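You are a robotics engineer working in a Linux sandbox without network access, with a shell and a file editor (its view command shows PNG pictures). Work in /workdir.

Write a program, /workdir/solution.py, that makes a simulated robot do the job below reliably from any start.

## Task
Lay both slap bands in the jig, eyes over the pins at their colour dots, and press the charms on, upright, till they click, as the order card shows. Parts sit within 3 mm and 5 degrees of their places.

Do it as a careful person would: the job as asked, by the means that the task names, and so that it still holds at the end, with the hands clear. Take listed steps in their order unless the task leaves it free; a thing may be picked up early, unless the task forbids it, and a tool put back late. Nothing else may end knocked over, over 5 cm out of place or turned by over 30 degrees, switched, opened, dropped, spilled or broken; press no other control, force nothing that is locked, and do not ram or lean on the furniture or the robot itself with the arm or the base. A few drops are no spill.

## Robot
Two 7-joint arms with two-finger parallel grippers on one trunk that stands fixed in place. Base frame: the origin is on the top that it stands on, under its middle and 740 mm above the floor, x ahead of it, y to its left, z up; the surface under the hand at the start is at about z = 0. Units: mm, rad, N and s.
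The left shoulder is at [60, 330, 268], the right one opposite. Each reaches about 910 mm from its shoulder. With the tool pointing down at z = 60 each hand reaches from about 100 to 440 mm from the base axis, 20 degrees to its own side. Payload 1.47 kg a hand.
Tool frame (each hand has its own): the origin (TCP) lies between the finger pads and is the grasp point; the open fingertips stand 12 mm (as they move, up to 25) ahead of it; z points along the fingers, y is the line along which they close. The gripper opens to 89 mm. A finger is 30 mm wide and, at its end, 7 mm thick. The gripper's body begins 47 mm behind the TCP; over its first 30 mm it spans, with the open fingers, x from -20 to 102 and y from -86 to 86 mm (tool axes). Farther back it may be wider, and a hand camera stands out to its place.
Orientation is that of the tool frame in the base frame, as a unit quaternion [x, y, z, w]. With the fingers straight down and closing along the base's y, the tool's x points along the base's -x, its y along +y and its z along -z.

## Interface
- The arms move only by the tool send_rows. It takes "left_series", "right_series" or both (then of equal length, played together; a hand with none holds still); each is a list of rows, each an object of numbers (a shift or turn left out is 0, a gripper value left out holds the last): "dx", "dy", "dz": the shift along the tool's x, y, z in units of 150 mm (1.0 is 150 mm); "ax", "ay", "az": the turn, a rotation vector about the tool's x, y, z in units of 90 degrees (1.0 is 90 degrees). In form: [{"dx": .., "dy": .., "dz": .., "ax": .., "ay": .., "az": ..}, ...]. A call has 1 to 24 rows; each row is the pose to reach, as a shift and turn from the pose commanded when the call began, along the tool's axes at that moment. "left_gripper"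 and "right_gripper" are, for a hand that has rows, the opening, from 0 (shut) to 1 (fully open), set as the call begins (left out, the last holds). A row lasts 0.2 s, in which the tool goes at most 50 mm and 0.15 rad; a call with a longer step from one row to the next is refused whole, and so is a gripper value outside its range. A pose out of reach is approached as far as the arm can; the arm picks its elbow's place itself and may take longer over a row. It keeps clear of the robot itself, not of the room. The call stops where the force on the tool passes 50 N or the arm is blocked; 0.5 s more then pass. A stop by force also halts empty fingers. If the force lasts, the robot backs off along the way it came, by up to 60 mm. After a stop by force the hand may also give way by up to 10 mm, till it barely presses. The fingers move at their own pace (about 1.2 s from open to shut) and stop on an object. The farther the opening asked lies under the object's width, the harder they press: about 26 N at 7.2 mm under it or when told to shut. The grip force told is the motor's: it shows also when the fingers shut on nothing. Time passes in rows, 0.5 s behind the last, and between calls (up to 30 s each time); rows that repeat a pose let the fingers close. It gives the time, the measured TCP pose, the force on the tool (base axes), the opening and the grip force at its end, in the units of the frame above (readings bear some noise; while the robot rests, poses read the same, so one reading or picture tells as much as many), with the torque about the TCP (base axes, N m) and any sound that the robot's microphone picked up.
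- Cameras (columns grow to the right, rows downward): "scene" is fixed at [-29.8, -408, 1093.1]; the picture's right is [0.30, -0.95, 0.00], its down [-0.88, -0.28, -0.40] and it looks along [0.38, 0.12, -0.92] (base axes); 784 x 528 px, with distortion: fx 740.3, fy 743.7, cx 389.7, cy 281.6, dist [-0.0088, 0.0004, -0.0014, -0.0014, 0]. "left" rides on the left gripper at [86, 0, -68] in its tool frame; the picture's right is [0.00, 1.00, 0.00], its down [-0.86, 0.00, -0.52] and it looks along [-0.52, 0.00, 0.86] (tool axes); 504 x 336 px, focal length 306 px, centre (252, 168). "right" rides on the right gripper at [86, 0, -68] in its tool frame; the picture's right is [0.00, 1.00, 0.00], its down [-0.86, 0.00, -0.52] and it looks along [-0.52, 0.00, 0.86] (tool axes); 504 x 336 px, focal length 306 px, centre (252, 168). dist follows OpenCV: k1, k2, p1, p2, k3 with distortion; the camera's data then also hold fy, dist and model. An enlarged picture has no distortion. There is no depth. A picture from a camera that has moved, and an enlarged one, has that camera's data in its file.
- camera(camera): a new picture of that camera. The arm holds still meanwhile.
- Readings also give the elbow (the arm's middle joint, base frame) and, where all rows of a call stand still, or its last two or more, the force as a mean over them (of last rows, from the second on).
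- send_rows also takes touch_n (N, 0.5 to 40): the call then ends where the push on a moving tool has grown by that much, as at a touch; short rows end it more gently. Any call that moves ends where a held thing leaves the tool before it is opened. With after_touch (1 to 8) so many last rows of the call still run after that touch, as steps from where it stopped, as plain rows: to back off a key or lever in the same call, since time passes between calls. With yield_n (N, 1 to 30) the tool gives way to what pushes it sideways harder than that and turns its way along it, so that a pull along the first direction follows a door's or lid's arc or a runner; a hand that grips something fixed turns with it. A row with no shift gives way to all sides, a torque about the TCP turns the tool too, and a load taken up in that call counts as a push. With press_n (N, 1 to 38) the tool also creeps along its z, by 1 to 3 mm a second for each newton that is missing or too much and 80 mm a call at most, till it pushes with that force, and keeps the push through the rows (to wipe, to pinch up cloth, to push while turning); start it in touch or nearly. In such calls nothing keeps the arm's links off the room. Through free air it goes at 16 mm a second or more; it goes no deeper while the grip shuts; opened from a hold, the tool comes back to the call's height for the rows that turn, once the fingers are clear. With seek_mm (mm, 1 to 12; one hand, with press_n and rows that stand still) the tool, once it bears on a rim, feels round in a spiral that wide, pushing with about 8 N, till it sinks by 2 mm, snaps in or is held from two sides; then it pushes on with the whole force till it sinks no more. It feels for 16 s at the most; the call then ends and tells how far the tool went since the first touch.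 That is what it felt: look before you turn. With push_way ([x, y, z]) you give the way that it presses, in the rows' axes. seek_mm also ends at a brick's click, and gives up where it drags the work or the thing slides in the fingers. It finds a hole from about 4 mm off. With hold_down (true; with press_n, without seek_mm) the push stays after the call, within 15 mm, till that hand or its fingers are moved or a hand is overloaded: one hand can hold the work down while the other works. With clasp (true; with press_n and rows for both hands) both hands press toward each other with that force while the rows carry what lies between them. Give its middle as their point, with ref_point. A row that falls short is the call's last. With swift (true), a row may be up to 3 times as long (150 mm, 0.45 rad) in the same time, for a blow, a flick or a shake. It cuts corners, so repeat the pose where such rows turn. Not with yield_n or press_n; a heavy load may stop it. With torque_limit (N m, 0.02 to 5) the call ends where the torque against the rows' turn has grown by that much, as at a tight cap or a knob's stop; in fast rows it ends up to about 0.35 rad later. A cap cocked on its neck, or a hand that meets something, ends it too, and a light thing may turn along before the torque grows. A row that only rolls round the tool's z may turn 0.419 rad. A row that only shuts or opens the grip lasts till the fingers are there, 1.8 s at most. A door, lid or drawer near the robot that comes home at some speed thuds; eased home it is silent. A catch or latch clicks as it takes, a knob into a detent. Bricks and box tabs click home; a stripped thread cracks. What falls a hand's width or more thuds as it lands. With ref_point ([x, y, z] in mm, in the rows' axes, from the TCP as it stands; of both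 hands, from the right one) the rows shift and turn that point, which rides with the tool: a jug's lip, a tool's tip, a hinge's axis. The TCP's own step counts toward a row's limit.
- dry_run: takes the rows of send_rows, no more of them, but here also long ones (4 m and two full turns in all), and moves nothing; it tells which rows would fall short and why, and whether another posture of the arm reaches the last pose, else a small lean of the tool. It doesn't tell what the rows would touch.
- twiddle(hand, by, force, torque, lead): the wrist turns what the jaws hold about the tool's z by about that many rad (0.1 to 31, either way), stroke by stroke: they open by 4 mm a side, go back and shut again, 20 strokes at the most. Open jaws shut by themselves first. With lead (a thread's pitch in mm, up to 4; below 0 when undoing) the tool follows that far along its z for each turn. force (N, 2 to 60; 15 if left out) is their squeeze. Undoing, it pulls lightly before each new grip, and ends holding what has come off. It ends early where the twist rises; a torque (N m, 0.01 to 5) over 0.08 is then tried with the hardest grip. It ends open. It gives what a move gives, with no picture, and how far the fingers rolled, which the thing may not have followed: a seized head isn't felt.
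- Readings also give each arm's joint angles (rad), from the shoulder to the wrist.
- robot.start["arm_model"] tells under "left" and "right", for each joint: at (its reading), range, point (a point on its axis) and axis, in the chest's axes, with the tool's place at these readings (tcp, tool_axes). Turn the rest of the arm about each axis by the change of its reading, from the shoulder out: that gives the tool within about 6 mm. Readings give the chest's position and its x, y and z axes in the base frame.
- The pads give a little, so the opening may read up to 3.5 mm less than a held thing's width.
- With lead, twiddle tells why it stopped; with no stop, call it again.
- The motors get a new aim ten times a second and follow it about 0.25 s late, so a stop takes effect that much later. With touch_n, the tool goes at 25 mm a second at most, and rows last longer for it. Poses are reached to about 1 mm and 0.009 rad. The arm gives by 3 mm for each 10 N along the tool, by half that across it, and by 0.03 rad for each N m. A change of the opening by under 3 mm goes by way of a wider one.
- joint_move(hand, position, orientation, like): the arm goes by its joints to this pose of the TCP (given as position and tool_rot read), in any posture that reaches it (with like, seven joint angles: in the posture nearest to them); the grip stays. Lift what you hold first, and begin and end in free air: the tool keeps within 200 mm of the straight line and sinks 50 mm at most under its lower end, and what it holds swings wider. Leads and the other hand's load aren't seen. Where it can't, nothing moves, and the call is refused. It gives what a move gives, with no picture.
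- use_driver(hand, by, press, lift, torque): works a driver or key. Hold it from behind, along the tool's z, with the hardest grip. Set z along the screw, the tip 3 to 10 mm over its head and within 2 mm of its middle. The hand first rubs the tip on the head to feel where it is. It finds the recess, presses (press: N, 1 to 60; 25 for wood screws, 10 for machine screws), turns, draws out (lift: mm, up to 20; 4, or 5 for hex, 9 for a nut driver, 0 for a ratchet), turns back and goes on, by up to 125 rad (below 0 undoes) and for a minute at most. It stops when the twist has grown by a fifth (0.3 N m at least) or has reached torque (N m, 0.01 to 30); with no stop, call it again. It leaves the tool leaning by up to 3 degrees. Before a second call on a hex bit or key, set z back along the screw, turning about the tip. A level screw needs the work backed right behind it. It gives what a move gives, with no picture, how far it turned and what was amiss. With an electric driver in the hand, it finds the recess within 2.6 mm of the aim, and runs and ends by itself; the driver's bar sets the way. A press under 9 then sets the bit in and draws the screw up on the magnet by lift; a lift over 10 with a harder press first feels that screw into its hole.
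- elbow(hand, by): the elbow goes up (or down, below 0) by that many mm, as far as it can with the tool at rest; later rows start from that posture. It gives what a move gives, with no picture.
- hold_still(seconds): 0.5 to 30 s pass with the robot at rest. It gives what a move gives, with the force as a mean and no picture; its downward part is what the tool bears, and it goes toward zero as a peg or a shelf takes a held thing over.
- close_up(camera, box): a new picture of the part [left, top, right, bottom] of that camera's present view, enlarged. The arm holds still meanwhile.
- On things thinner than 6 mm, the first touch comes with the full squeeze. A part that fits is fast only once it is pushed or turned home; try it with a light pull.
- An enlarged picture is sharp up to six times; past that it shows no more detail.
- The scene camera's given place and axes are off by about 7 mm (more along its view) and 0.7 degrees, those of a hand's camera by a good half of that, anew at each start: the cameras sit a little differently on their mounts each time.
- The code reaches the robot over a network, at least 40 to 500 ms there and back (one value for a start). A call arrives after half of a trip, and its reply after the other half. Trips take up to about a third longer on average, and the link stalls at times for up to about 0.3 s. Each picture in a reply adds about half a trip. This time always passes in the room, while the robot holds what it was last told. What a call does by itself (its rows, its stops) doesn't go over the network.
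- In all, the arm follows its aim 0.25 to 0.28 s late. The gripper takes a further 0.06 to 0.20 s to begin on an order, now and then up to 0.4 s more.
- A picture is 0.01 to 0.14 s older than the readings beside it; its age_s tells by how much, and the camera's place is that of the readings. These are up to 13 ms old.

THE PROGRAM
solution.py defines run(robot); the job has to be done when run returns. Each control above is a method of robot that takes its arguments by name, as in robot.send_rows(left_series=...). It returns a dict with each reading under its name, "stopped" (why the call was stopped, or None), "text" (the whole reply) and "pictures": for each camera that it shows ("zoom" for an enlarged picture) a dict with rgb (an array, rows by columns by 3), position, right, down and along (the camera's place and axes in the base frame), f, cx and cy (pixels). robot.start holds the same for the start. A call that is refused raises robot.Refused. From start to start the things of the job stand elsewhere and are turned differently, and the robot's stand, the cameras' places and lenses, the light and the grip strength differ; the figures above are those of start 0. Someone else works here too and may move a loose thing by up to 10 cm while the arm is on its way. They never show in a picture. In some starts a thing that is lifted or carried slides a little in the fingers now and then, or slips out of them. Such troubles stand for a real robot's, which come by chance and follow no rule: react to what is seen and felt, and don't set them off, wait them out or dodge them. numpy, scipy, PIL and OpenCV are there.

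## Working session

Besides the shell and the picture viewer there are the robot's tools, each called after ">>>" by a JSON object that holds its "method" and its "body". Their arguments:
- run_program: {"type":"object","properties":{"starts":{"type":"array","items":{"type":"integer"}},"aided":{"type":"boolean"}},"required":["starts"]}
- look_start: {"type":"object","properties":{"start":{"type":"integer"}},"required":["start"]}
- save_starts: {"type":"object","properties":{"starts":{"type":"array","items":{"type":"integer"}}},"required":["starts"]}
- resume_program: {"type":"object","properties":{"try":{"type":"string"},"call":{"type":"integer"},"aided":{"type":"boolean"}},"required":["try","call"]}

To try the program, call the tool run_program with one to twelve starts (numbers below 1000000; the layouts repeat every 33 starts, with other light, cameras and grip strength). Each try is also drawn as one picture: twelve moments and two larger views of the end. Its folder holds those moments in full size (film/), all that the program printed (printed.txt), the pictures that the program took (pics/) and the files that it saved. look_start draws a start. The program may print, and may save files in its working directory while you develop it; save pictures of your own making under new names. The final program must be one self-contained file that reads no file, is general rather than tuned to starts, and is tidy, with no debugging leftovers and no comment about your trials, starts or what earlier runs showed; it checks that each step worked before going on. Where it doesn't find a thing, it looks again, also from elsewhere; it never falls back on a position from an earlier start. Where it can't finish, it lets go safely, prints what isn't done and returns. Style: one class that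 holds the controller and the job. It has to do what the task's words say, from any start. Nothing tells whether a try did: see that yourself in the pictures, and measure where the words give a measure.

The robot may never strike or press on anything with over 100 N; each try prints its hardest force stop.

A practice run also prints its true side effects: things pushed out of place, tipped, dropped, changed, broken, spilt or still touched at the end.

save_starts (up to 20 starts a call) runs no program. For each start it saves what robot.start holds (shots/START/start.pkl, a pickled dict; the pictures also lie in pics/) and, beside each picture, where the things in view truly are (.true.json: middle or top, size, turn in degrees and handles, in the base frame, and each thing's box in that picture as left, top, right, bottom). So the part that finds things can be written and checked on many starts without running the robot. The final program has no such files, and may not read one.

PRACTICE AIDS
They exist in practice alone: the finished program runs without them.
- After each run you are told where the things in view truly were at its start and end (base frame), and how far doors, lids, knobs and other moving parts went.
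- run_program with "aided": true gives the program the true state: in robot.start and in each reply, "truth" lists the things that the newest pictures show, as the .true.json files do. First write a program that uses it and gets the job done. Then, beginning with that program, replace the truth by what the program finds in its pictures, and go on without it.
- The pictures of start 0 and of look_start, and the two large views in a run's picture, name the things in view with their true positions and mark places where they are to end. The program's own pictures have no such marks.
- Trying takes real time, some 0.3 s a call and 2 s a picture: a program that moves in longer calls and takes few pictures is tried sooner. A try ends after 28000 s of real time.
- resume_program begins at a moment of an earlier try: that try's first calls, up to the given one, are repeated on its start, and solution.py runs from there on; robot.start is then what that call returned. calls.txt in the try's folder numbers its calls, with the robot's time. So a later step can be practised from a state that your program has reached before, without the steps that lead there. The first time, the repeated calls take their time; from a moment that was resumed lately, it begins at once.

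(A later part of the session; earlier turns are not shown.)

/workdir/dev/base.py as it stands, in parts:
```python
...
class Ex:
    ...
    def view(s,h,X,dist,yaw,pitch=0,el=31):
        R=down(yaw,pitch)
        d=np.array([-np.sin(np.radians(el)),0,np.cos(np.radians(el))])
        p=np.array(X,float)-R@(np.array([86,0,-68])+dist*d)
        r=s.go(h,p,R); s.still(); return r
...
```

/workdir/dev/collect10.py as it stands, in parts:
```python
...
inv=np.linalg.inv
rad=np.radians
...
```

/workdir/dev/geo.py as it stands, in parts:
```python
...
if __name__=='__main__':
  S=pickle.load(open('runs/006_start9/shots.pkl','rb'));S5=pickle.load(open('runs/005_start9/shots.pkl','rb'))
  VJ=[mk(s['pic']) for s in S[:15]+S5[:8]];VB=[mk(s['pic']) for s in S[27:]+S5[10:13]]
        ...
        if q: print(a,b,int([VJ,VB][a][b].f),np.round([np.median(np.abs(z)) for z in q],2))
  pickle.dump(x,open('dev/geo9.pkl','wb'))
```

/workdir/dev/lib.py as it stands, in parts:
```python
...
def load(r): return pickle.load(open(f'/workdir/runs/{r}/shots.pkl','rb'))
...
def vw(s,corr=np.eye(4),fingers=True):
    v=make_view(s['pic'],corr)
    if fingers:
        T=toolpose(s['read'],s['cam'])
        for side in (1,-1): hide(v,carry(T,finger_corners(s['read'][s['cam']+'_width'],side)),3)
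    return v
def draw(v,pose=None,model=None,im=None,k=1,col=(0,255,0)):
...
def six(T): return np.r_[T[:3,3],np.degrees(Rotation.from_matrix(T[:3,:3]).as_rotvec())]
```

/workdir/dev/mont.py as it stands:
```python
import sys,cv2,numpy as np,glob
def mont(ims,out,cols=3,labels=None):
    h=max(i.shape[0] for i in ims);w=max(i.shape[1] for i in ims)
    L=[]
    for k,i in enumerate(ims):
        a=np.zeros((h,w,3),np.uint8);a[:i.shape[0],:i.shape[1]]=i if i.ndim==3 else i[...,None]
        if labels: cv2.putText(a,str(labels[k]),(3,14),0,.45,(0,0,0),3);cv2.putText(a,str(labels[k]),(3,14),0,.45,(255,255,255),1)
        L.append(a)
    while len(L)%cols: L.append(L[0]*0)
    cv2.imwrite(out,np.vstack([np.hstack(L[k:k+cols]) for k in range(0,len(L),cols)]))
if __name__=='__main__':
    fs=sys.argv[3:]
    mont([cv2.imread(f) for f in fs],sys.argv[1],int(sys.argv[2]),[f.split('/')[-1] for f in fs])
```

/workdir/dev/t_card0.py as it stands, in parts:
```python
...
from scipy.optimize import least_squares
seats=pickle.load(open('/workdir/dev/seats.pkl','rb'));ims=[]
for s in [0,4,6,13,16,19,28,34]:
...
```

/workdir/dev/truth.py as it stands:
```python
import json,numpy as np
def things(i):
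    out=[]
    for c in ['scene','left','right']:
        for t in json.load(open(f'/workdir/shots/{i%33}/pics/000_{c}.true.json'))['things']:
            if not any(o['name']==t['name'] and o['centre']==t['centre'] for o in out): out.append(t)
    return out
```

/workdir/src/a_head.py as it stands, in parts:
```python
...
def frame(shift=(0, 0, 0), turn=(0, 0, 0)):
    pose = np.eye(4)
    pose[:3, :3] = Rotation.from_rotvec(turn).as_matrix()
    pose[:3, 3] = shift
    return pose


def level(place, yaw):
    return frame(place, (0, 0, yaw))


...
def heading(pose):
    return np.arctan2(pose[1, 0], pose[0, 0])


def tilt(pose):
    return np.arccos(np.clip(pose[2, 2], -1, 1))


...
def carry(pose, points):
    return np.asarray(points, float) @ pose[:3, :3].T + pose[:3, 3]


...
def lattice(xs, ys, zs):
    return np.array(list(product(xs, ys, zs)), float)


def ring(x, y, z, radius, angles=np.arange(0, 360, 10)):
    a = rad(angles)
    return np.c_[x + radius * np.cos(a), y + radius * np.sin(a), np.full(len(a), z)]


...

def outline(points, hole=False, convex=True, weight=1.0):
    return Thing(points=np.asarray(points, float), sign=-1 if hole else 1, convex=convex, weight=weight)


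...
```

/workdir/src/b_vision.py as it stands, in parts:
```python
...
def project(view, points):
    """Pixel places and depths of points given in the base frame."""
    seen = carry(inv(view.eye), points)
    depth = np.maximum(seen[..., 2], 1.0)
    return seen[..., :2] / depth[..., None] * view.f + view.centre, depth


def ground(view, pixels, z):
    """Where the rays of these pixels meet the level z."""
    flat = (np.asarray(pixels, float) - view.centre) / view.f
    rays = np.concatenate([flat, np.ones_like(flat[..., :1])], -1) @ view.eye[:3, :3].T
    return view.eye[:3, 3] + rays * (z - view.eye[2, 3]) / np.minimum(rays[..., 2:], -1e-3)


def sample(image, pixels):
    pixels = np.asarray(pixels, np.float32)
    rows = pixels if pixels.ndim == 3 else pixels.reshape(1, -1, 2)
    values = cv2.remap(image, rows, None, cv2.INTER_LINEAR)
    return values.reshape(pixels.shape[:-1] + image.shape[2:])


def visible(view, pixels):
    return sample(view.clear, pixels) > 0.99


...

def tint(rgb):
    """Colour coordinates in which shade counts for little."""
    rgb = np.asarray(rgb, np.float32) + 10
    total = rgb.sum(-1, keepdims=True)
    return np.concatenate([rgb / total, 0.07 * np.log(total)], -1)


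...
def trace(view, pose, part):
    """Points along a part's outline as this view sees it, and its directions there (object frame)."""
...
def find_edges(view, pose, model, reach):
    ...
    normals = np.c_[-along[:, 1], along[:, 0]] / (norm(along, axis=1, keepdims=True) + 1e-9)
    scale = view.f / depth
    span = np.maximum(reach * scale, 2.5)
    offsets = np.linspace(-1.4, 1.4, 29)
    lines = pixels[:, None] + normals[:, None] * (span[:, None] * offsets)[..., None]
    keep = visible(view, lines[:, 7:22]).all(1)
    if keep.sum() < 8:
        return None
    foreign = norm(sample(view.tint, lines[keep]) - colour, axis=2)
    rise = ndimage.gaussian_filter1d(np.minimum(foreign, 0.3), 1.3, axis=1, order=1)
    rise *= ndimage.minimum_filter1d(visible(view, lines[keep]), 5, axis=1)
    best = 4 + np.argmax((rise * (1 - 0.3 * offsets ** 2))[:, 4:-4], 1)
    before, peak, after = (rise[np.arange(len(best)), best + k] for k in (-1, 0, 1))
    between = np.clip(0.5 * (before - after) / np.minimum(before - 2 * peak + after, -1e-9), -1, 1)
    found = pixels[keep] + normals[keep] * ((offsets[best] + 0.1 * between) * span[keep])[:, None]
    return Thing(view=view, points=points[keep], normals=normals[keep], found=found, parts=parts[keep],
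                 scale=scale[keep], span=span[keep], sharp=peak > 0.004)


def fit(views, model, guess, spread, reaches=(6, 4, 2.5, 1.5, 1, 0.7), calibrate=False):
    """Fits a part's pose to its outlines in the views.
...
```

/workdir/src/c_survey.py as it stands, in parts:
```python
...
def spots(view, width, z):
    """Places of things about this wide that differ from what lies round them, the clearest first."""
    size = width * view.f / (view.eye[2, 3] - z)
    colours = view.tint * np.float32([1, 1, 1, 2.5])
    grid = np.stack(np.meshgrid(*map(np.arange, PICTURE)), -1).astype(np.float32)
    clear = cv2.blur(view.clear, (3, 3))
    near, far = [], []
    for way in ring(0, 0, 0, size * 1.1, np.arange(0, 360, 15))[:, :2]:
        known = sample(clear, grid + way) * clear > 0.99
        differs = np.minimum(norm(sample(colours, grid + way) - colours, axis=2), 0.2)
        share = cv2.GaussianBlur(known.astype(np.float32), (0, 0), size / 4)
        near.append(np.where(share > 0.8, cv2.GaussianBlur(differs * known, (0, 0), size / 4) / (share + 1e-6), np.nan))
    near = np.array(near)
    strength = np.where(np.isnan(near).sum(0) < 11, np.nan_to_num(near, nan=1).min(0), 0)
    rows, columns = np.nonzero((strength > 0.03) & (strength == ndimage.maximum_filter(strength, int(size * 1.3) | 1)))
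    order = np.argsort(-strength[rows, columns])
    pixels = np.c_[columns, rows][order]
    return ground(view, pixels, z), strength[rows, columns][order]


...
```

View /workdir/v/a.png

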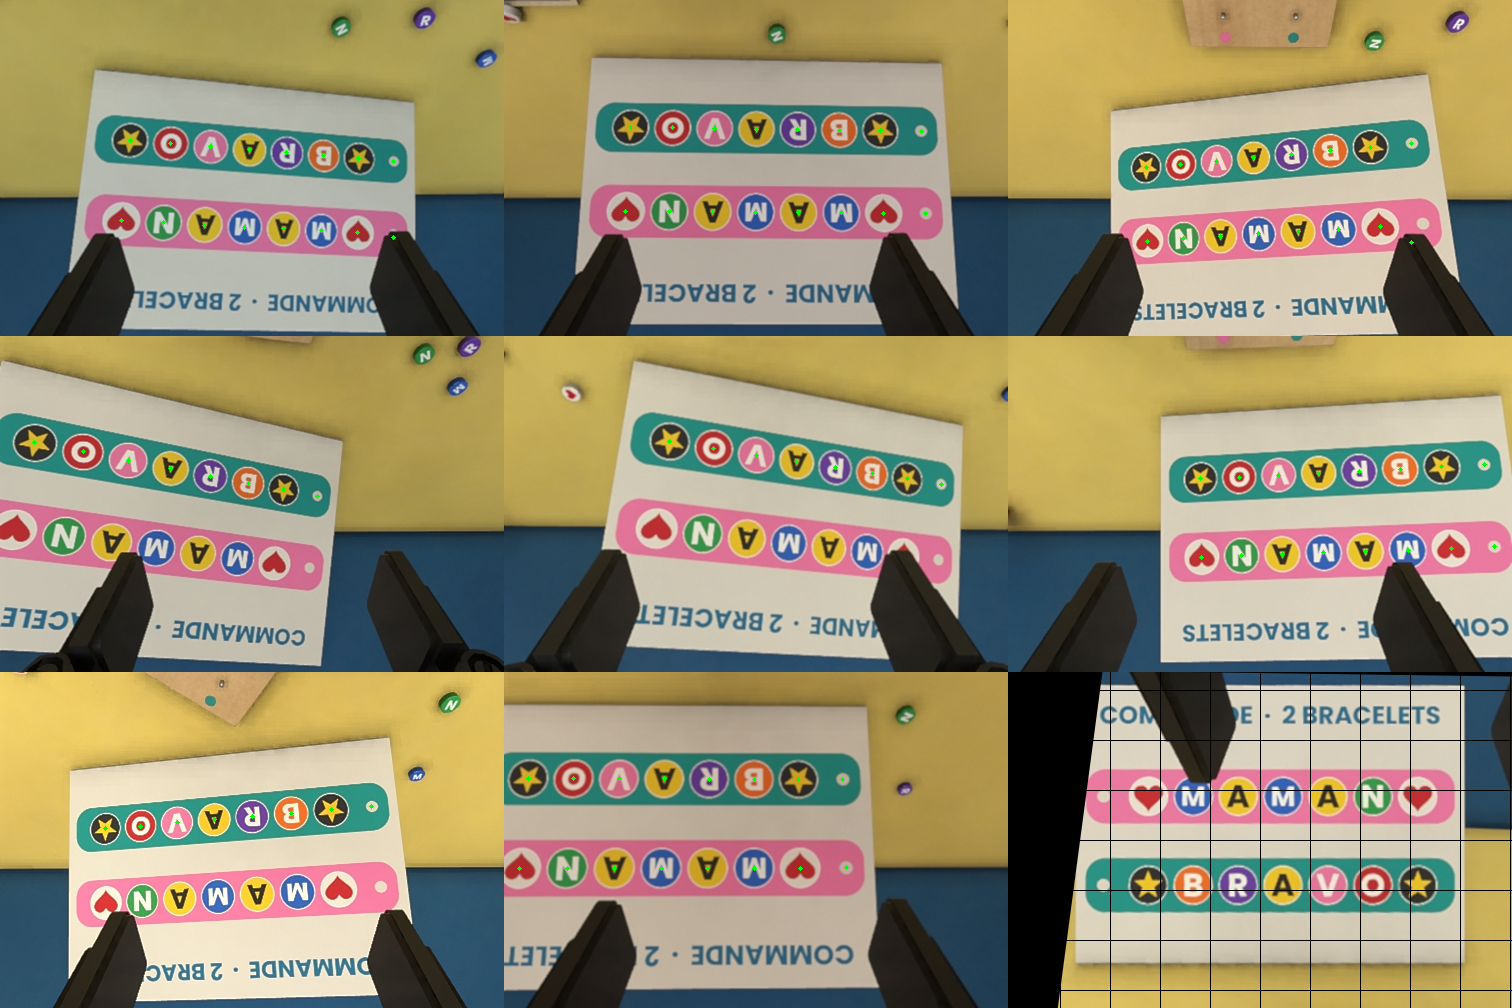

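```bash
cd /workdir; cat > src/d_card.py <<'E'


# ---------------------------------------------------------------- the order card

CARD_PITCH, CARD_ROW, CARD_DISC = 48.7, 48.1, 20.6
CARD_FACE = lattice((-199, 221), (-133, 167), [0])
DISC = Thing(body=np.vstack([ring(0, 0, 0, 25, np.arange(45, 140, 15) + half) for half in (0, 180)]),
             parts=[outline(ring(0, 0, 0, CARD_DISC, np.arange(0, 360, 5)), hole=True)])
SIGN_SCALE = 0.82 * CHARM_WIDTH / 2 / CARD_DISC
FACE_STEP = 0.125
FACE = np.dstack(np.meshgrid(*[np.arange(-72, 73) * FACE_STEP] * 2) + (np.zeros((145, 145)),))
FACE_RADIUS = norm(FACE, axis=2)


def has_hue(view, colour):
    way, chroma = colour[:3] - 1 / 3, view.tint[..., :3] - 1 / 3
    along = chroma @ way / (way @ way)
    across = norm(chroma - along[..., None] * way, axis=2)
    return (along > 0.55) & (across < 0.4 * along * norm(way)) & (view.clear > 0.5)


def strip_marks(view, colour):
    """Pixels of the eye and of the seven discs on the card's strip of this colour, or None."""
    _, labels, stats, _ = cv2.connectedComponentsWithStats(has_hue(view, colour).astype(np.uint8))
    for label in 1 + np.argsort(-stats[1:, cv2.CC_STAT_AREA])[:3]:
        strip = (labels == label).astype(np.uint8)
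        hull = cv2.fillConvexPoly(np.zeros_like(strip), cv2.convexHull(cv2.findNonZero(strip)), 1)
        room = cv2.GaussianBlur(ndimage.distance_transform_edt((hull > strip) & (view.clear > 0.5)), (0, 0), 1.0)
        holes = []
        for _ in range(8):
            row, column = np.unravel_index(np.argmax(room), room.shape)
            holes.append((column, row, room[row, column]))
            cv2.circle(room, (int(column), int(row)), int(1.45 * room[row, column]) + 1, 0.0, -1)
        holes = np.array(holes)
        holes = holes[np.argsort(norm(holes[:, :2] - holes[-1, :2], axis=1))]
        steps = np.maximum(norm(np.diff(holes[:, :2], axis=0), axis=1), 1)
        discs = holes[1:, 2] / steps
        if steps.min() > 8 and 0.25 < discs.min() and discs.max() < 0.6 and 0.04 < holes[0, 2] / steps[0] < 0.22:
            return holes[:, :2]
    return None


def planar_poses(view, points, pixels):
    """The poses of a flat pattern that bring its points onto these pixels, with their misses, best first."""
    flat = (np.asarray(pixels, float) - view.centre) / view.f
    _, turns, shifts, misses = cv2.solvePnPGeneric(points, flat, np.eye(3), None, flags=cv2.SOLVEPNP_IPPE)
    return [(view.eye @ frame(shift.ravel(), turn.ravel()), float(miss[0]) * view.f)
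            for turn, shift, miss in zip(turns, shifts, misses) if np.isfinite(turn).all()]


def locate_card(view, colours):
    """The card's pose and, for each lane's colour, the places of its seven discs on the card."""
    strips = [strip_marks(view, colour) for colour in colours]
    if any(strip is None for strip in strips):
        return None
    along, across = strips[0][-1] - strips[0][0], strips[0][3] - strips[1][3]
    upper = np.sign(along[1] * across[0] - along[0] * across[1])
    rows = [lattice((np.arange(8) - 3.5) * CARD_PITCH, [side * upper * CARD_ROW], [0]) for side in (1, -1)]
    for pose, miss in planar_poses(view, np.vstack(rows), np.vstack(strips))[:1]:
        if miss < 1.2:
            return pose, [row[1:] for row in rows]
    return None


def read_design(view, guess):
    """The sign on the card's disc at about this pose, as it looks on a charm."""
    disc = fit([view], DISC, guess, (3, 3, 8, 1.5, 1.5, .001), (3, 2, 1, 1))
    if disc.score < 0.6 or disc.seen[0] < 0.8 * len(trace(view, disc.pose, DISC.parts[0])[0]):
        return None
    face = cv2.GaussianBlur(sample(view.rgb, project(view, carry(disc.pose, FACE / SIGN_SCALE))[0]), (0, 0), 0.8)
    edge = CARD_DISC * SIGN_SCALE
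    paint = np.median(face[(FACE_RADIUS > 0.8 * edge) & (FACE_RADIUS < 0.88 * edge)], 0)
    differs = norm(face - paint, axis=2) * (FACE_RADIUS < 0.88 * edge)
    mask = differs > 0.5 * np.percentile(differs[FACE_RADIUS < 0.88 * edge], 92)
    ink = np.median(face[ndimage.binary_erosion(mask, iterations=2)], 0)
    fine = cv2.resize(differs.astype(np.float32), None, fx=4, fy=4, interpolation=cv2.INTER_CUBIC) > 0.5 * norm(ink - paint)
    parts = []
    for contour in cv2.findContours(fine.astype(np.uint8), cv2.RETR_LIST, cv2.CHAIN_APPROX_NONE)[0]:
        if len(contour) > 60:
            smooth = ndimage.gaussian_filter1d(contour[:, 0].astype(float), 4, axis=0, mode='wrap')[::4]
            points = ((smooth + 0.5) / 4 - 0.5) * FACE_STEP + FACE[0, 0, :2]
            parts.append(outline(np.c_[points, np.zeros(len(points))], convex=False))
    free = (ndimage.distance_transform_edt(~mask) * FACE_STEP > 0.8) & (FACE_RADIUS < 7.5)
    design = Thing(mask=mask.astype(np.float32), contrast=ink - paint, parts=parts, body=FACE[free][::37])
    design.rosette, design.middle, design.stretch = rosette(design.mask)
    design.period = 2 * np.pi / max(n for n in range(1, 7) if overlap(design.mask, turned(design.mask, 360 / n)) > 0.85)
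    return design


def turned(image, degrees):
    return ndimage.rotate(image, degrees, reshape=False, order=1)


def overlap(a, b):
    return np.minimum(a, b).sum() / np.maximum(a, b).sum()


def same_colours(a, b):
    """Whether two contrasts of sign against ground agree in sense and hue."""
    hue_a, hue_b = a - a.mean(), b - b.mean()
    return a.mean() * b.mean() > 0 and hue_a @ hue_b > 0.8 * norm(hue_a) * norm(hue_b) and norm(hue_a) > 0.06 * norm(a)
E
cat > src/e_charm.py <<'E'


# ---------------------------------------------------------------- charms

ROSETTE_RADII = np.arange(0.1, 3.0, 0.14)
ROSETTE_TURNS = np.arange(0, 360, 3)


def rosette(mask):
    """A shape in polar form with its slant and size taken out, and the middle and stretch that do so."""
    pixels = np.argwhere(mask > 0.5)[:, ::-1]
    middle = pixels.mean(0)
    values, axes = np.linalg.eigh(np.cov(pixels.T) + np.eye(2) / 12)
    stretch = axes * np.sqrt(values) @ axes.T
    polar = ROSETTE_RADII[:, None, None] * ring(0, 0, 0, 1, ROSETTE_TURNS)[:, :2]
    return sample(mask, middle + polar @ stretch), middle, stretch


def likeness(view, pose, design):
    """How well the picture shows this design on a charm at this pose, from 0 to 1."""
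    inside = FACE_RADIUS < 8.0
    pixels, depth = project(view, carry(pose, FACE))
    inside &= visible(view, pixels)
    if inside.sum() < 8000:
        return 0.0
    soft = cv2.GaussianBlur(design.mask, (0, 0), 1.0 + 0.8 * depth.mean() / view.f / FACE_STEP)
    shading = np.c_[np.ones(inside.sum()), FACE[inside][:, :2]]
    both = np.c_[soft[inside], sample(view.rgb, pixels)[inside]]
    both -= shading @ np.linalg.lstsq(shading, both, rcond=None)[0]
    sign, seen = both[:, 0], both[:, 1:]
    contrast = sign @ seen / (sign @ sign)
    if not same_colours(contrast, design.contrast):
        return 0.0
    return float(np.corrcoef(sign, seen @ contrast)[0, 1])


def sign_guesses(view, designs, size):
    """Rough poses of all shapes in the view that look like one of the designs; size is pixels per mm."""
    lab = cv2.cvtColor(cv2.GaussianBlur(view.rgb, (0, 0), max(0.6, 0.13 * size)) / 255, cv2.COLOR_RGB2Lab)
    channels = (lab[..., 0] * 2.55, lab[..., 1] * 2 + 110, lab[..., 2] * 2 + 100)
    finder = cv2.MSER_create(3, int(12 * size ** 2), int(140 * size ** 2), 0.5, 0.02)
    regions = [region for channel in channels
               for region in finder.detectRegions(np.clip(channel, 0, 255).astype(np.uint8))[0]]
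    spectra = np.conj(np.fft.rfft([d.rosette * ROSETTE_RADII[:, None] for d in designs]))
    areas = np.array([d.rosette.sum(1) @ ROSETTE_RADII for d in designs])
    corners = lattice((-5, 5), (-5, 5), [0])
    guesses = []
    for region in regions:
        low = region.min(0) - 1
        if np.ptp(region, axis=0).max() > 22 * size:
            continue
        mask = np.zeros(np.ptp(region, axis=0)[::-1] + 3, np.float32)
        mask[tuple((region - low).T[::-1])] = 1
        polar, middle, stretch = rosette(mask[::-1].copy())
        common = np.fft.irfft((spectra * np.fft.rfft(polar)).sum(1))
        shares = common / (areas[:, None] + polar.sum(1) @ ROSETTE_RADII - common)
        for index in np.nonzero(shares.max(1) > max(0.62, shares.max() - 0.08))[0]:
            design = designs[index]
            spokes = ((corners - FACE[0, 0])[:, :2] / FACE_STEP - design.middle) @ inv(design.stretch)
            near = np.nonzero(shares[index] > shares[index].max() - 0.05)[0]
            turns = Rotation.from_euler('z', ROSETTE_TURNS[near, None], degrees=True).as_matrix()[:, :2, :2]
            pixels = (middle + spokes @ turns.transpose(0, 2, 1) @ stretch) * (1, -1) + low + (0, len(mask) - 1)
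            flat = ground(view, pixels, CHARM_THICK)[..., :2]
            sides = np.linalg.svd(np.stack([flat[:, 2] - flat[:, 0], flat[:, 1] - flat[:, 0]], 1), compute_uv=False)
            skew = 1 - sides[:, 1] / sides[:, 0]
            choice = np.argmin(skew) if skew.min() < 0.06 else np.argmax(shares[index, near])
            guesses.append(Thing(share=shares[index].max(), design=design, pixels=pixels[choice]))
    guesses.sort(key=lambda guess: -guess.share)
    kept = []
    for guess in guesses:
        twins = [k for k in kept if k.design is guess.design and norm((k.pixels - guess.pixels).mean(0)) < 5 * size]
        if len(twins) < 2 and all(norm(k.pixels - guess.pixels, axis=1).max() > 0.8 * size for k in twins):
            kept.append(guess)
    return [(k.design, pose) for k in kept for pose, _ in planar_poses(view, corners, k.pixels) if tilt(pose) < rad(75)]


def fit_charm(view, design, guess, spread):
    pose = fit([view], design, guess, spread, (1.0, 0.7, 0.5, 0.4)).pose
    return Thing(design=design, pose=pose, score=likeness(view, pose, design))


def recognise(view, designs, distance):
    """The charms of these designs in the view, which lie at about this distance, the surest first."""
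    found = []
    for design, guess in sign_guesses(view, designs, view.f / distance):
        if abs(guess[2, 3] - 15) < 0.3 * distance and likeness(view, guess, design) > 0.6:
            found.append(fit_charm(view, design, guess, (30, 30, 30, 15, 15, 15)))
    charms = []
    for charm in sorted(found, key=lambda c: 0.02 * tilt(c.pose) - c.score):
        charm.pixel = project(view, charm.pose[:3, 3])[0]
        if charm.score > 0.85 and all(norm(charm.pixel - c.pixel) > 9 * view.f / distance for c in charms):
            charms.append(charm)
    return charms
E
cd dev; cat > t_card1.py <<'E'
from lib import *
import time
x=pickle.load(open('geo9.pkl','rb'));seat=frame(x[:3],x[3:6])
S=load('005_start9');cols=np.array([[.44,.24,.32,.43],[.19,.42,.39,.41]])
print([(s['cam'],s['tag']) for s in S[13:]])
seats=pickle.load(open('seats.pkl','rb'))
S4=load('010_start4');x=[x for x in S4 if x['tag']=='card'][0];h=x['cam']
pose,rows=locate_card(vw(x,seats[4,h],False),cols);print(six(pose),carry(pose,CARD_FACE))
Z=[vw(x,seats[4,h]) for x in S4 if x['tag']=='cardz'];D=[];ims=[]
for p in np.vstack(rows):
    ds=[read_design(z,pose@frame(p)) for z in Z];ds=[d for d in ds if d]
    if ds:
        d=ds[0];print(len(ds),np.degrees(d.period),d.contrast,d.mask.sum()*FACE_STEP**2,len(d.parts),[round(overlap(d.mask,e.mask),2) for e in D])
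        if all(overlap(d.mask,e.mask)<.8 for e in D): D.append(d)
pickle.dump(D,open('designs.pkl','wb'))
for s in S[13:16]+S[19:]+[load('007_start9')[i] for i in(11,13,15)]:
    v=vw(s,seat if s['cam']=='left' else np.eye(4),False);t=time.time()
    dist=norm(ground(v,PICTURE/2,10)-v.eye[:3,3]) if len(ims)<9 else 120
    C=recognise(v,D,dist) if len(ims)<10 else []
    im=draw(v)
    for c in C: draw(v,c.pose,c.design,im);print(s['tag'],D.index(c.design) if 0 else [d is c.design for d in D].index(True),round(c.score,3),c.pose[:3,3],np.degrees([tilt(c.pose),heading(c.pose)]),round(time.time()-t,2),round(dist))
    ims.append(im)
ims.append(cv2.resize(np.vstack([np.hstack([d.mask[::-1]*255 for d in (D+D)[k:k+4]]) for k in(0,4,8)]),(448,336)).astype(np.uint8))
mont(ims,'/workdir/v/a.png',3)
from truth import things
print([(t['name'],t['centre'],t['yaw'],t['tilt']) for t in things(9) if 'charm' in t['name']])
E
python3 t_card1.py
```

```text
[('left', 'M'), ('left', 'star'), ('left', 'N'), ('left', 'card'), ('left', 'card'), ('left', 'card'), ('right', 'O'), ('right', 'A'), ('right', 'heart'), ('right', 'B'), ('right', 'B')]
[ 569.22 -125.08  119.84   47.11  -46.74  -81.28] [[ 503.96   75.      5.83]
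 [ 653.03   72.55  266.15]
 [ 502.2  -344.99    2.87]
 [ 651.28 -347.44  263.2 ]]
1 360.0 [163.32 118.43  33.55] 63.046875 1 []
1 360.0 [-162.94 -126.14    3.26] 50.859375 2 [np.float32(0.35)]
1 360.0 [-158.   -121.98    2.66] 50.578125 2 [np.float32(0.36), np.float32(0.94)]
1 180.0 [159.55  70.95 123.76] 68.15625 1 [np.float32(0.58), np.float32(0.4)]
1 72.0 [164.7  126.45  -6.43] 49.9375 1 [np.float32(0.35), np.float32(0.52), np.float32(0.39)]
1 360.0 [  7.28 109.34 157.5 ] 57.1875 3 [np.float32(0.41), np.float32(0.5), np.float32(0.46), np.float32(0.46)]
1 360.0 [116.43 145.37  53.15] 52.015625 2 [np.float32(0.39), np.float32(0.5), np.float32(0.46), np.float32(0.52), np.float32(0.74)]
1 360.0 [ 7.75 92.63 49.99] 42.6875 1 [np.float32(0.48), np.float32(0.3), np.float32(0.37), np.float32(0.37), np.float32(0.5), np.float32(0.49)]
1 59.99999999999999 [ 39.24 153.96 139.75] 51.890625 2 [np.float32(0.43), np.float32(0.37), np.float32(0.46), np.float32(0.34), np.float32(0.58), np.float32(0.48), np.float32(0.35)]
1 72.0 [153.1  117.82  -5.4 ] 50.453125 1 [np.float32(0.35), np.float32(0.52), np.float32(0.39), np.float32(0.97), np.float32(0.46), np.float32(0.51), np.float32(0.37), np.float32(0.34)]
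M 0 0.973 [354.66 207.1   21.03] [   0.84 -130.6 ] 0.38 160
star 3 0.961 [304.37 140.57  36.4 ] [  5.12 -86.75] 0.33 158
N 2 0.98 [483.15 -62.07  13.21] [  2.01 -70.46] 0.25 151
O 7 0.973 [ 405.37 -420.78   26.57] [ 1.01 10.06] 0.64 157
A 1 0.983 [ 416.81 -472.89   14.14] [  1.86 -57.24] 0.38 157
B 4 0.986 [ 442.   -603.37   22.46] [30.26 40.76] 0.54 151
B 4 0.985 [ 434.44 -602.7    17.24] [30.15 40.59] 0.19 153
M 0 0.965 [356.39 208.58  19.96] [   0.5  -130.53] 0.37 168
[('heart charm', [310.0, -581.0, 5.0], 81.0, 0), ('letter m charm', [535.0, 252.0, 5.0], 144.0, 0), ('letter a charm', [469.0, -535.0, 12.0], -1.0, 0), ('letter m charm', [357.0, 207.0, 12.0], -130.0, 0), ('letter a charm', [297.0, -496.0, 5.0], -110.0, 0), ('letter n charm', [485.0, -62.0, 5.0], -70.0, 0), ('heart charm', [492.0, -415.0, 12.0], 66.0, 0), ('star charm', [310.0, 141.0, 12.0], -87.0, 0), ('letter b charm', [447.0, -600.0, 9.0], 40.0, 31), ('letter r charm', [520.0, 77.0, 5.0], 46.0, 0), ('letter a charm', [421.0, -471.0, 12.0], -57.0, 0), ('letter v charm', [303.0, 208.0, 12.0], -64.0, 0), ('letter o charm', [412.0, -420.0, 12.0], -35.0, 0)]
```

View /workdir/v/a.png

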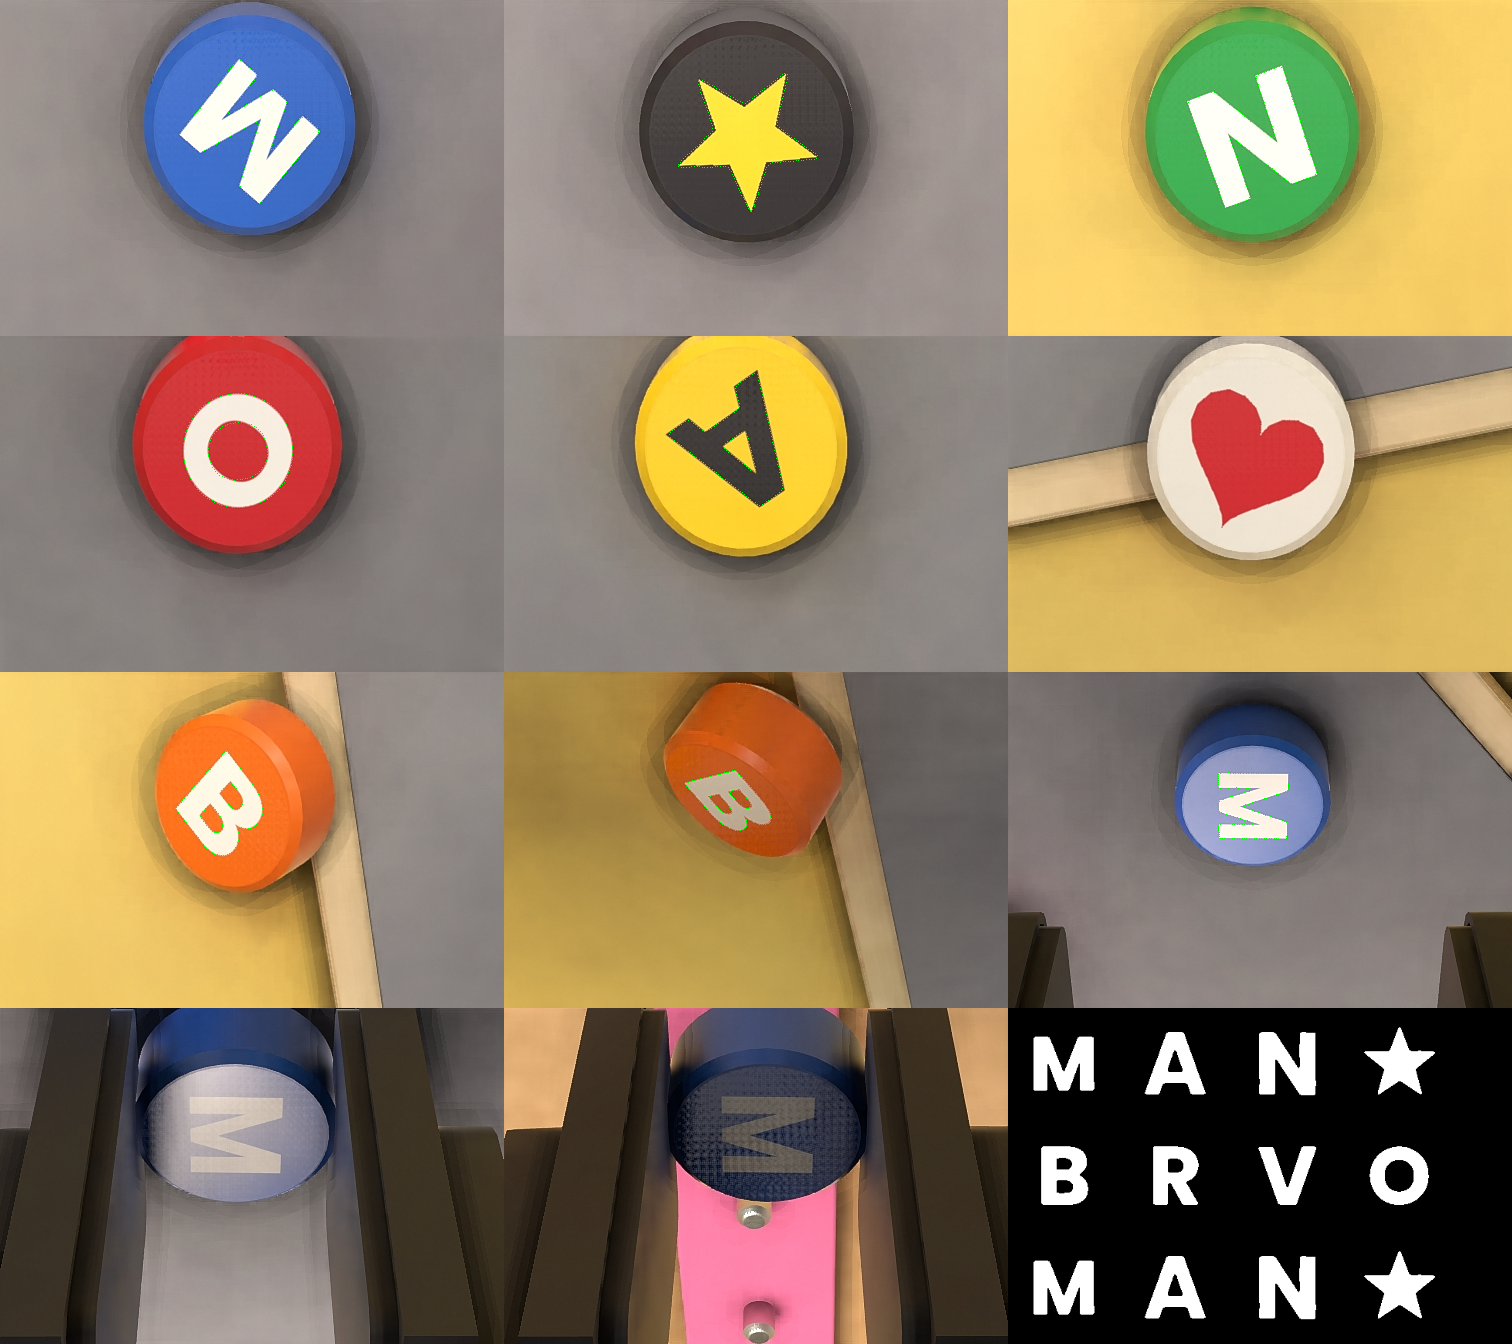

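```bash
cd /workdir; python3 - <<'E'
s=open('src/a_head.py').read()
s=s.replace('''def outline(points, hole=False, convex=True, weight=1.0):
    return Thing(points=np.asarray(points, float), sign=-1 if hole else 1, convex=convex, weight=weight)''',
'''def outline(points, hole=False, convex=True, weight=1.0, crease=False):
    """An outline where the thing's own colour ends or, for a crease, where the colour changes at all."""
    return Thing(points=np.asarray(points, float), sign=-1 if hole else 1, convex=convex, weight=weight, crease=crease)''')
s+='''RIM = Thing(body=ring(0, 0, 0, 8.3),
            parts=[outline(np.vstack([ring(0, 0, z, r, np.arange(0, 360, 5)) for z, r in ((0, 9), (-1, 10), (-9.4, 10))]),
                           crease=True),
                   outline(ring(0, 0, 0, 9, np.arange(0, 360, 5)), weight=0.5, crease=True)])
'''
open('src/a_head.py','w').write(s)
s=open('src/b_vision.py').read()
s=s.replace('''    foreign = norm(sample(view.tint, lines[keep]) - colour, axis=2)
    rise = ndimage.gaussian_filter1d(np.minimum(foreign, 0.3), 1.3, axis=1, order=1)
''','''    colours = sample(view.tint, lines[keep])
    rise = ndimage.gaussian_filter1d(np.minimum(norm(colours - colour, axis=2), 0.3), 1.3, axis=1, order=1)
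    change = norm(ndimage.gaussian_filter1d(colours * SHADED, 1.3, axis=1, order=1), axis=2)
    rise = np.where(np.array([part.crease for part in model.parts])[parts[keep], None], change, rise)
''')
s=s.replace('''def tint(rgb):''','''SHADED = np.float32([1, 1, 1, 2.5])


def tint(rgb):''')
s=s.replace('''    """Colour coordinates in which shade counts for little."""''','''    """Colour coordinates in which shade counts for little (and for more, once multiplied by SHADED)."""''')
open('src/b_vision.py','w').write(s)
s=open('src/c_survey.py').read()
s=s.replace("view.tint * np.float32([1, 1, 1, 2.5])","view.tint * SHADED")
open('src/c_survey.py','w').write(s)
s=open('src/d_card.py').read()
s=s.replace('''    design.period = 2 * np.pi / max(n for n in range(1, 7) if overlap(design.mask, turned(design.mask, 360 / n)) > 0.85)
''','''    folds = {n: overlap(design.mask, turned(design.mask, 360 / n)) for n in range(2, 9)}
    design.period = 2 * np.pi / (max(folds, key=folds.get) if max(folds.values()) > 0.82 else 1)
    design.round = min(folds.values()) > 0.75
''')
s=s.replace("SIGN_SCALE = 0.82 *","SIGN_SCALE = 0.86 *")
open('src/d_card.py','w').write(s)
s=open('src/e_charm.py').read()
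s+='''

def size_up(view, charm):
    """Finds the rim round a recognised sign. The rim tells the charm's distance and its middle."""
    sign, eye = charm.pose, view.eye[:3, 3]
    if charm.design.round:
        starts = [sign @ level((0, 0, 0), turn) for turn in rad(np.arange(0, 180, 30))]
        sign = max((fit_charm(view, charm.design, start, (9, 9, 9, 2, 2, 60)) for start in starts),
                   key=lambda c: c.score).pose
    rims = [trace(view, sign, part) for part in RIM.parts]
    points, ways = (np.vstack([rim[k][::3] for rim in rims]) for k in (0, 1))
    weights = np.concatenate([np.full(len(rim[0][::3]), part.weight) for rim, part in zip(rims, RIM.parts)])
    ratios = np.arange(0.8, 1.25, 0.008)
    shifts = lattice(*[np.arange(-1.2, 1.3, 0.2)] * 2, [0]) @ sign[:3, :3].T
    middles = (eye + ratios[:, None, None] * (sign[:3, 3] - eye) + shifts).reshape(-1, 3)
    colours = cv2.GaussianBlur(view.tint * SHADED, (0, 0), 1.0)
    outward = 0.15 * np.cross(ways, (0, 0, 1))
    inner, outer = (project(view, middles[:, None] + (points + side * outward) @ sign[:3, :3].T)[0] for side in (-1, 1))
    steps = np.minimum(norm(sample(colours, outer) - sample(colours, inner), axis=2), 0.08)
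    pose = sign.copy()
    pose[:3, 3] = middles[np.argmax(steps * visible(view, outer) * visible(view, inner) @ weights)]
    rim = fit([view], RIM, pose, (1, 1, 2, .001, .001, .001), (0.4, 0.35))
    pose[:3, 3] = rim.pose[:3, 3]
    ratio = (pose[:3, 3] - eye) @ sign[:3, 2] / ((sign[:3, 3] - eye) @ sign[:3, 2])
    printed = np.diag([ratio, ratio, ratio, 1.0])
    printed[:3, 3] = carry(inv(pose), eye + ratio * (sign[:3, 3] - eye))
    parts = [outline(carry(printed, part.points), convex=False) for part in charm.design.parts]
    return Thing(design=charm.design, pose=pose, printed=printed, score=charm.score, rim=rim.agree[0],
                 model=Thing(body=carry(printed, charm.design.body), parts=parts + RIM.parts))
'''
open('src/e_charm.py','w').write(s)
s=open('dev/t_card1.py').read()
s=s.replace("    for c in C: draw(v,c.pose,c.design,im);","    C=[size_up(v,c) for c in C]\n    for c in C: draw(v,c.pose,c.model,im);print(c.printed[0,0].round(3),c.printed[:3,3],round(c.rim,2),end=' ');")
s=s.replace("print(len(ds),np.degrees(d.period),d.contrast,d.mask.sum()*FACE_STEP**2,len(d.parts),[round(overlap(d.mask,e.mask),2) for e in D])","print(np.degrees(d.period),d.round,end='; ')")
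s=s.replace("Z=[vw(x,seats[4,h]) for x in S4 if x['tag']=='cardz']","Z=[vw(x,seats[4,h]) for x in S4 if x['tag'] in('cardz','card')][::-1]")
s=s[:s.index('from truth')]
open('dev/t_card1.py','w').write(s)
E
cd dev; python3 t_card1.py
```

```text
[('left', 'M'), ('left', 'star'), ('left', 'N'), ('left', 'card'), ('left', 'card'), ('left', 'card'), ('right', 'O'), ('right', 'A'), ('right', 'heart'), ('right', 'B'), ('right', 'B')]
[ 569.22 -125.08  119.84   47.11  -46.74  -81.28] [[ 503.96   75.      5.83]
 [ 653.03   72.55  266.15]
 [ 502.2  -344.99    2.87]
 [ 651.28 -347.44  263.2 ]]
360.0 False; 360.0 False; 360.0 False; 360.0 False; 180.0 False; 72.0 False; 360.0 False; 360.0 False; 360.0 False; 360.0 False; 45.0 True; 72.0 False; 0.976 [-0.05  0.05  0.  ] 0.99 M 0 0.973 [355.33 207.06  17.5 ] [   0.42 -130.55] 0.99 160
1.014 [ 0.01  0.54 -0.  ] 0.32 star 3 0.959 [305.56 140.46  28.72] [  5.07 -86.75] 1.12 158
0.973 [0.09 0.12 0.  ] 1.0 N 2 0.98 [483.66 -62.01  10.2 ] [  2.39 -70.44] 0.93 151
1.049 [0.1  0.04 0.  ] 0.98 O 8 0.981 [ 408.02 -420.96   12.91] [  1.47 -36.89] 1.4 157
0.958 [ 0.11 -0.07  0.  ] 1.0 A 1 0.984 [ 416.89 -472.79   13.66] [  1.57 -57.23] 0.76 157
1.057 [-0.04 -0.03  0.  ] 1.0 B 4 0.987 [ 444.71 -603.74    7.8 ] [30.21 40.75] 0.77 151
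1.057 [ 0.06 -0.1   0.  ] 1.0 B 4 0.987 [ 445.59 -602.93    7.58] [30.14 40.58] 0.67 153
0.979 [-0.04  0.05  0.  ] 1.0 M 0 0.963 [354.78 206.8   16.35] [   0.64 -130.48] 0.91 168
```

```bash
cd /workdir/dev; cat > t_dbg.py <<'E'
from lib import *
D=pickle.load(open('designs.pkl','rb'));S=load('005_start9');print(len(D))
S1=load('005_start9');ims=[]
v=vw(S[21],np.eye(4),False)
for d,p in sign_guesses(v,D,v.f/157): print([e is d for e in D].index(True),six(p),likeness(v,p,d))
ims=[cv2.resize((d.mask[::-1]*255).astype(np.uint8),(290,290)) for d in D]
for i in (16,17,18): ims.append(cv2.resize(S[i]['pic']['rgb'][...,::-1],(435,290)))
mont(ims[2:4]+ims[-4:],'/workdir/v/a.png',3)
E
python3 t_dbg.py
```

```text
9
4 [ 484.59 -429.9    43.23   98.21    1.38 -138.46] 0.0
4 [ 484.74 -429.86   43.33  -71.05  -20.31 -161.28] 0.0
4 [ 480.26 -427.59   64.65   35.42   57.85   82.18] 0.0
4 [ 473.38 -406.44   78.79  -51.07   44.5   -68.55] 0.0
4 [ 474.16 -405.68   74.16  -52.37   43.97  -70.64] 0.0
5 [ 483.66 -429.39   46.77   95.98   -6.38 -133.59] 0.0
5 [ 483.82 -429.35   46.87  -70.36  -13.2  -155.6 ] 0.0
5 [ 485.07 -430.33   40.48   96.76   -1.67 -136.32] 0.0
5 [ 485.22 -430.29   40.57  -70.43  -17.84 -158.69] 0.0
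4 [ 476.55 -429.86   54.25   45.31  -23.07   -0.61] 0.0
4 [ 476.61 -429.66   54.29  -57.68    5.59  -10.66] 0.0
5 [ 478.18 -430.69   43.41  -17.31  -47.4    87.61] 0.0
5 [ 478.33 -430.56   43.5    -6.38   42.36   81.23] 0.0
5 [ 476.89 -404.16   58.67   10.67  -73.38    8.86] 0.0
5 [ 477.06 -404.13   58.77   -0.94   52.44   14.59] 0.0
5 [ 478.05 -403.07   51.83   14.42  -73.34    5.95] 0.0
5 [ 478.21 -403.04   51.92   -3.77   52.67   11.39] 0.0
3 [ 480.19 -416.03   54.14  -53.77  -21.88   93.11] 0.0
3 [ 480.38 -416.11   54.26   34.74    6.4   100.91] 0.0
4 [ 487.37 -406.03  -33.14   79.11  -29.56  110.43] 0.0
3 [ 476.53 -429.96   52.99   48.92   19.18 -119.62] 0.0
3 [ 476.63 -429.77   53.05  -37.46  -43.84 -126.78] 0.0
4 [ 484.16 -415.99   33.54  -34.86  -15.79  146.54] 0.0
4 [ 484.25 -415.96   33.6     6.25    7.72  149.44] 0.0
4 [ 485.24 -416.17   29.55   -1.93  -21.64  -24.04] 0.0
4 [ 485.29 -416.21   29.59    6.58   -0.29  -23.06] 0.0
4 [ 481.57 -407.96    7.24   68.95   29.7    31.95] 0.0
1 [ 481.04 -416.3    50.84   43.96  -56.69 -103.06] 0.0
1 [ 481.22 -416.38   50.95  -22.48   41.76 -106.39] 0.0
5 [ 484.94 -416.4    31.96   -6.18  -25.89  -21.32] 0.0
5 [ 485.01 -416.46   32.     10.02    3.72  -19.57] 0.0
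7 [ 477.28 -423.91   85.01  -72.4    39.62  -90.56] 0.0
0 [ 490.2  -405.    -53.62  -43.12   74.   -127.4 ] 0.0
0 [ 490.15 -404.95  -53.65   65.59  -75.14 -129.28] 0.0
6 [ 479.02 -416.2    61.01   43.7   -56.34 -103.22] 0.0
6 [ 479.22 -416.29   61.13  -22.15   41.49 -106.46] 0.0
1 [ 481.96 -407.55    4.07   67.83   26.94   38.78] 0.5841362558135278
2 [ 487.76 -405.63  -36.76  -41.43   76.08 -122.86] 0.0
6 [ 479.84 -408.39   18.35   67.69   26.93   38.75] 0.5867133528611039
7 [ 477.17 -423.92   85.69  -70.18   40.55  -88.71] 0.0
3 [ 482.04 -407.98    3.48   82.4   -21.43   97.94] 0.0
```

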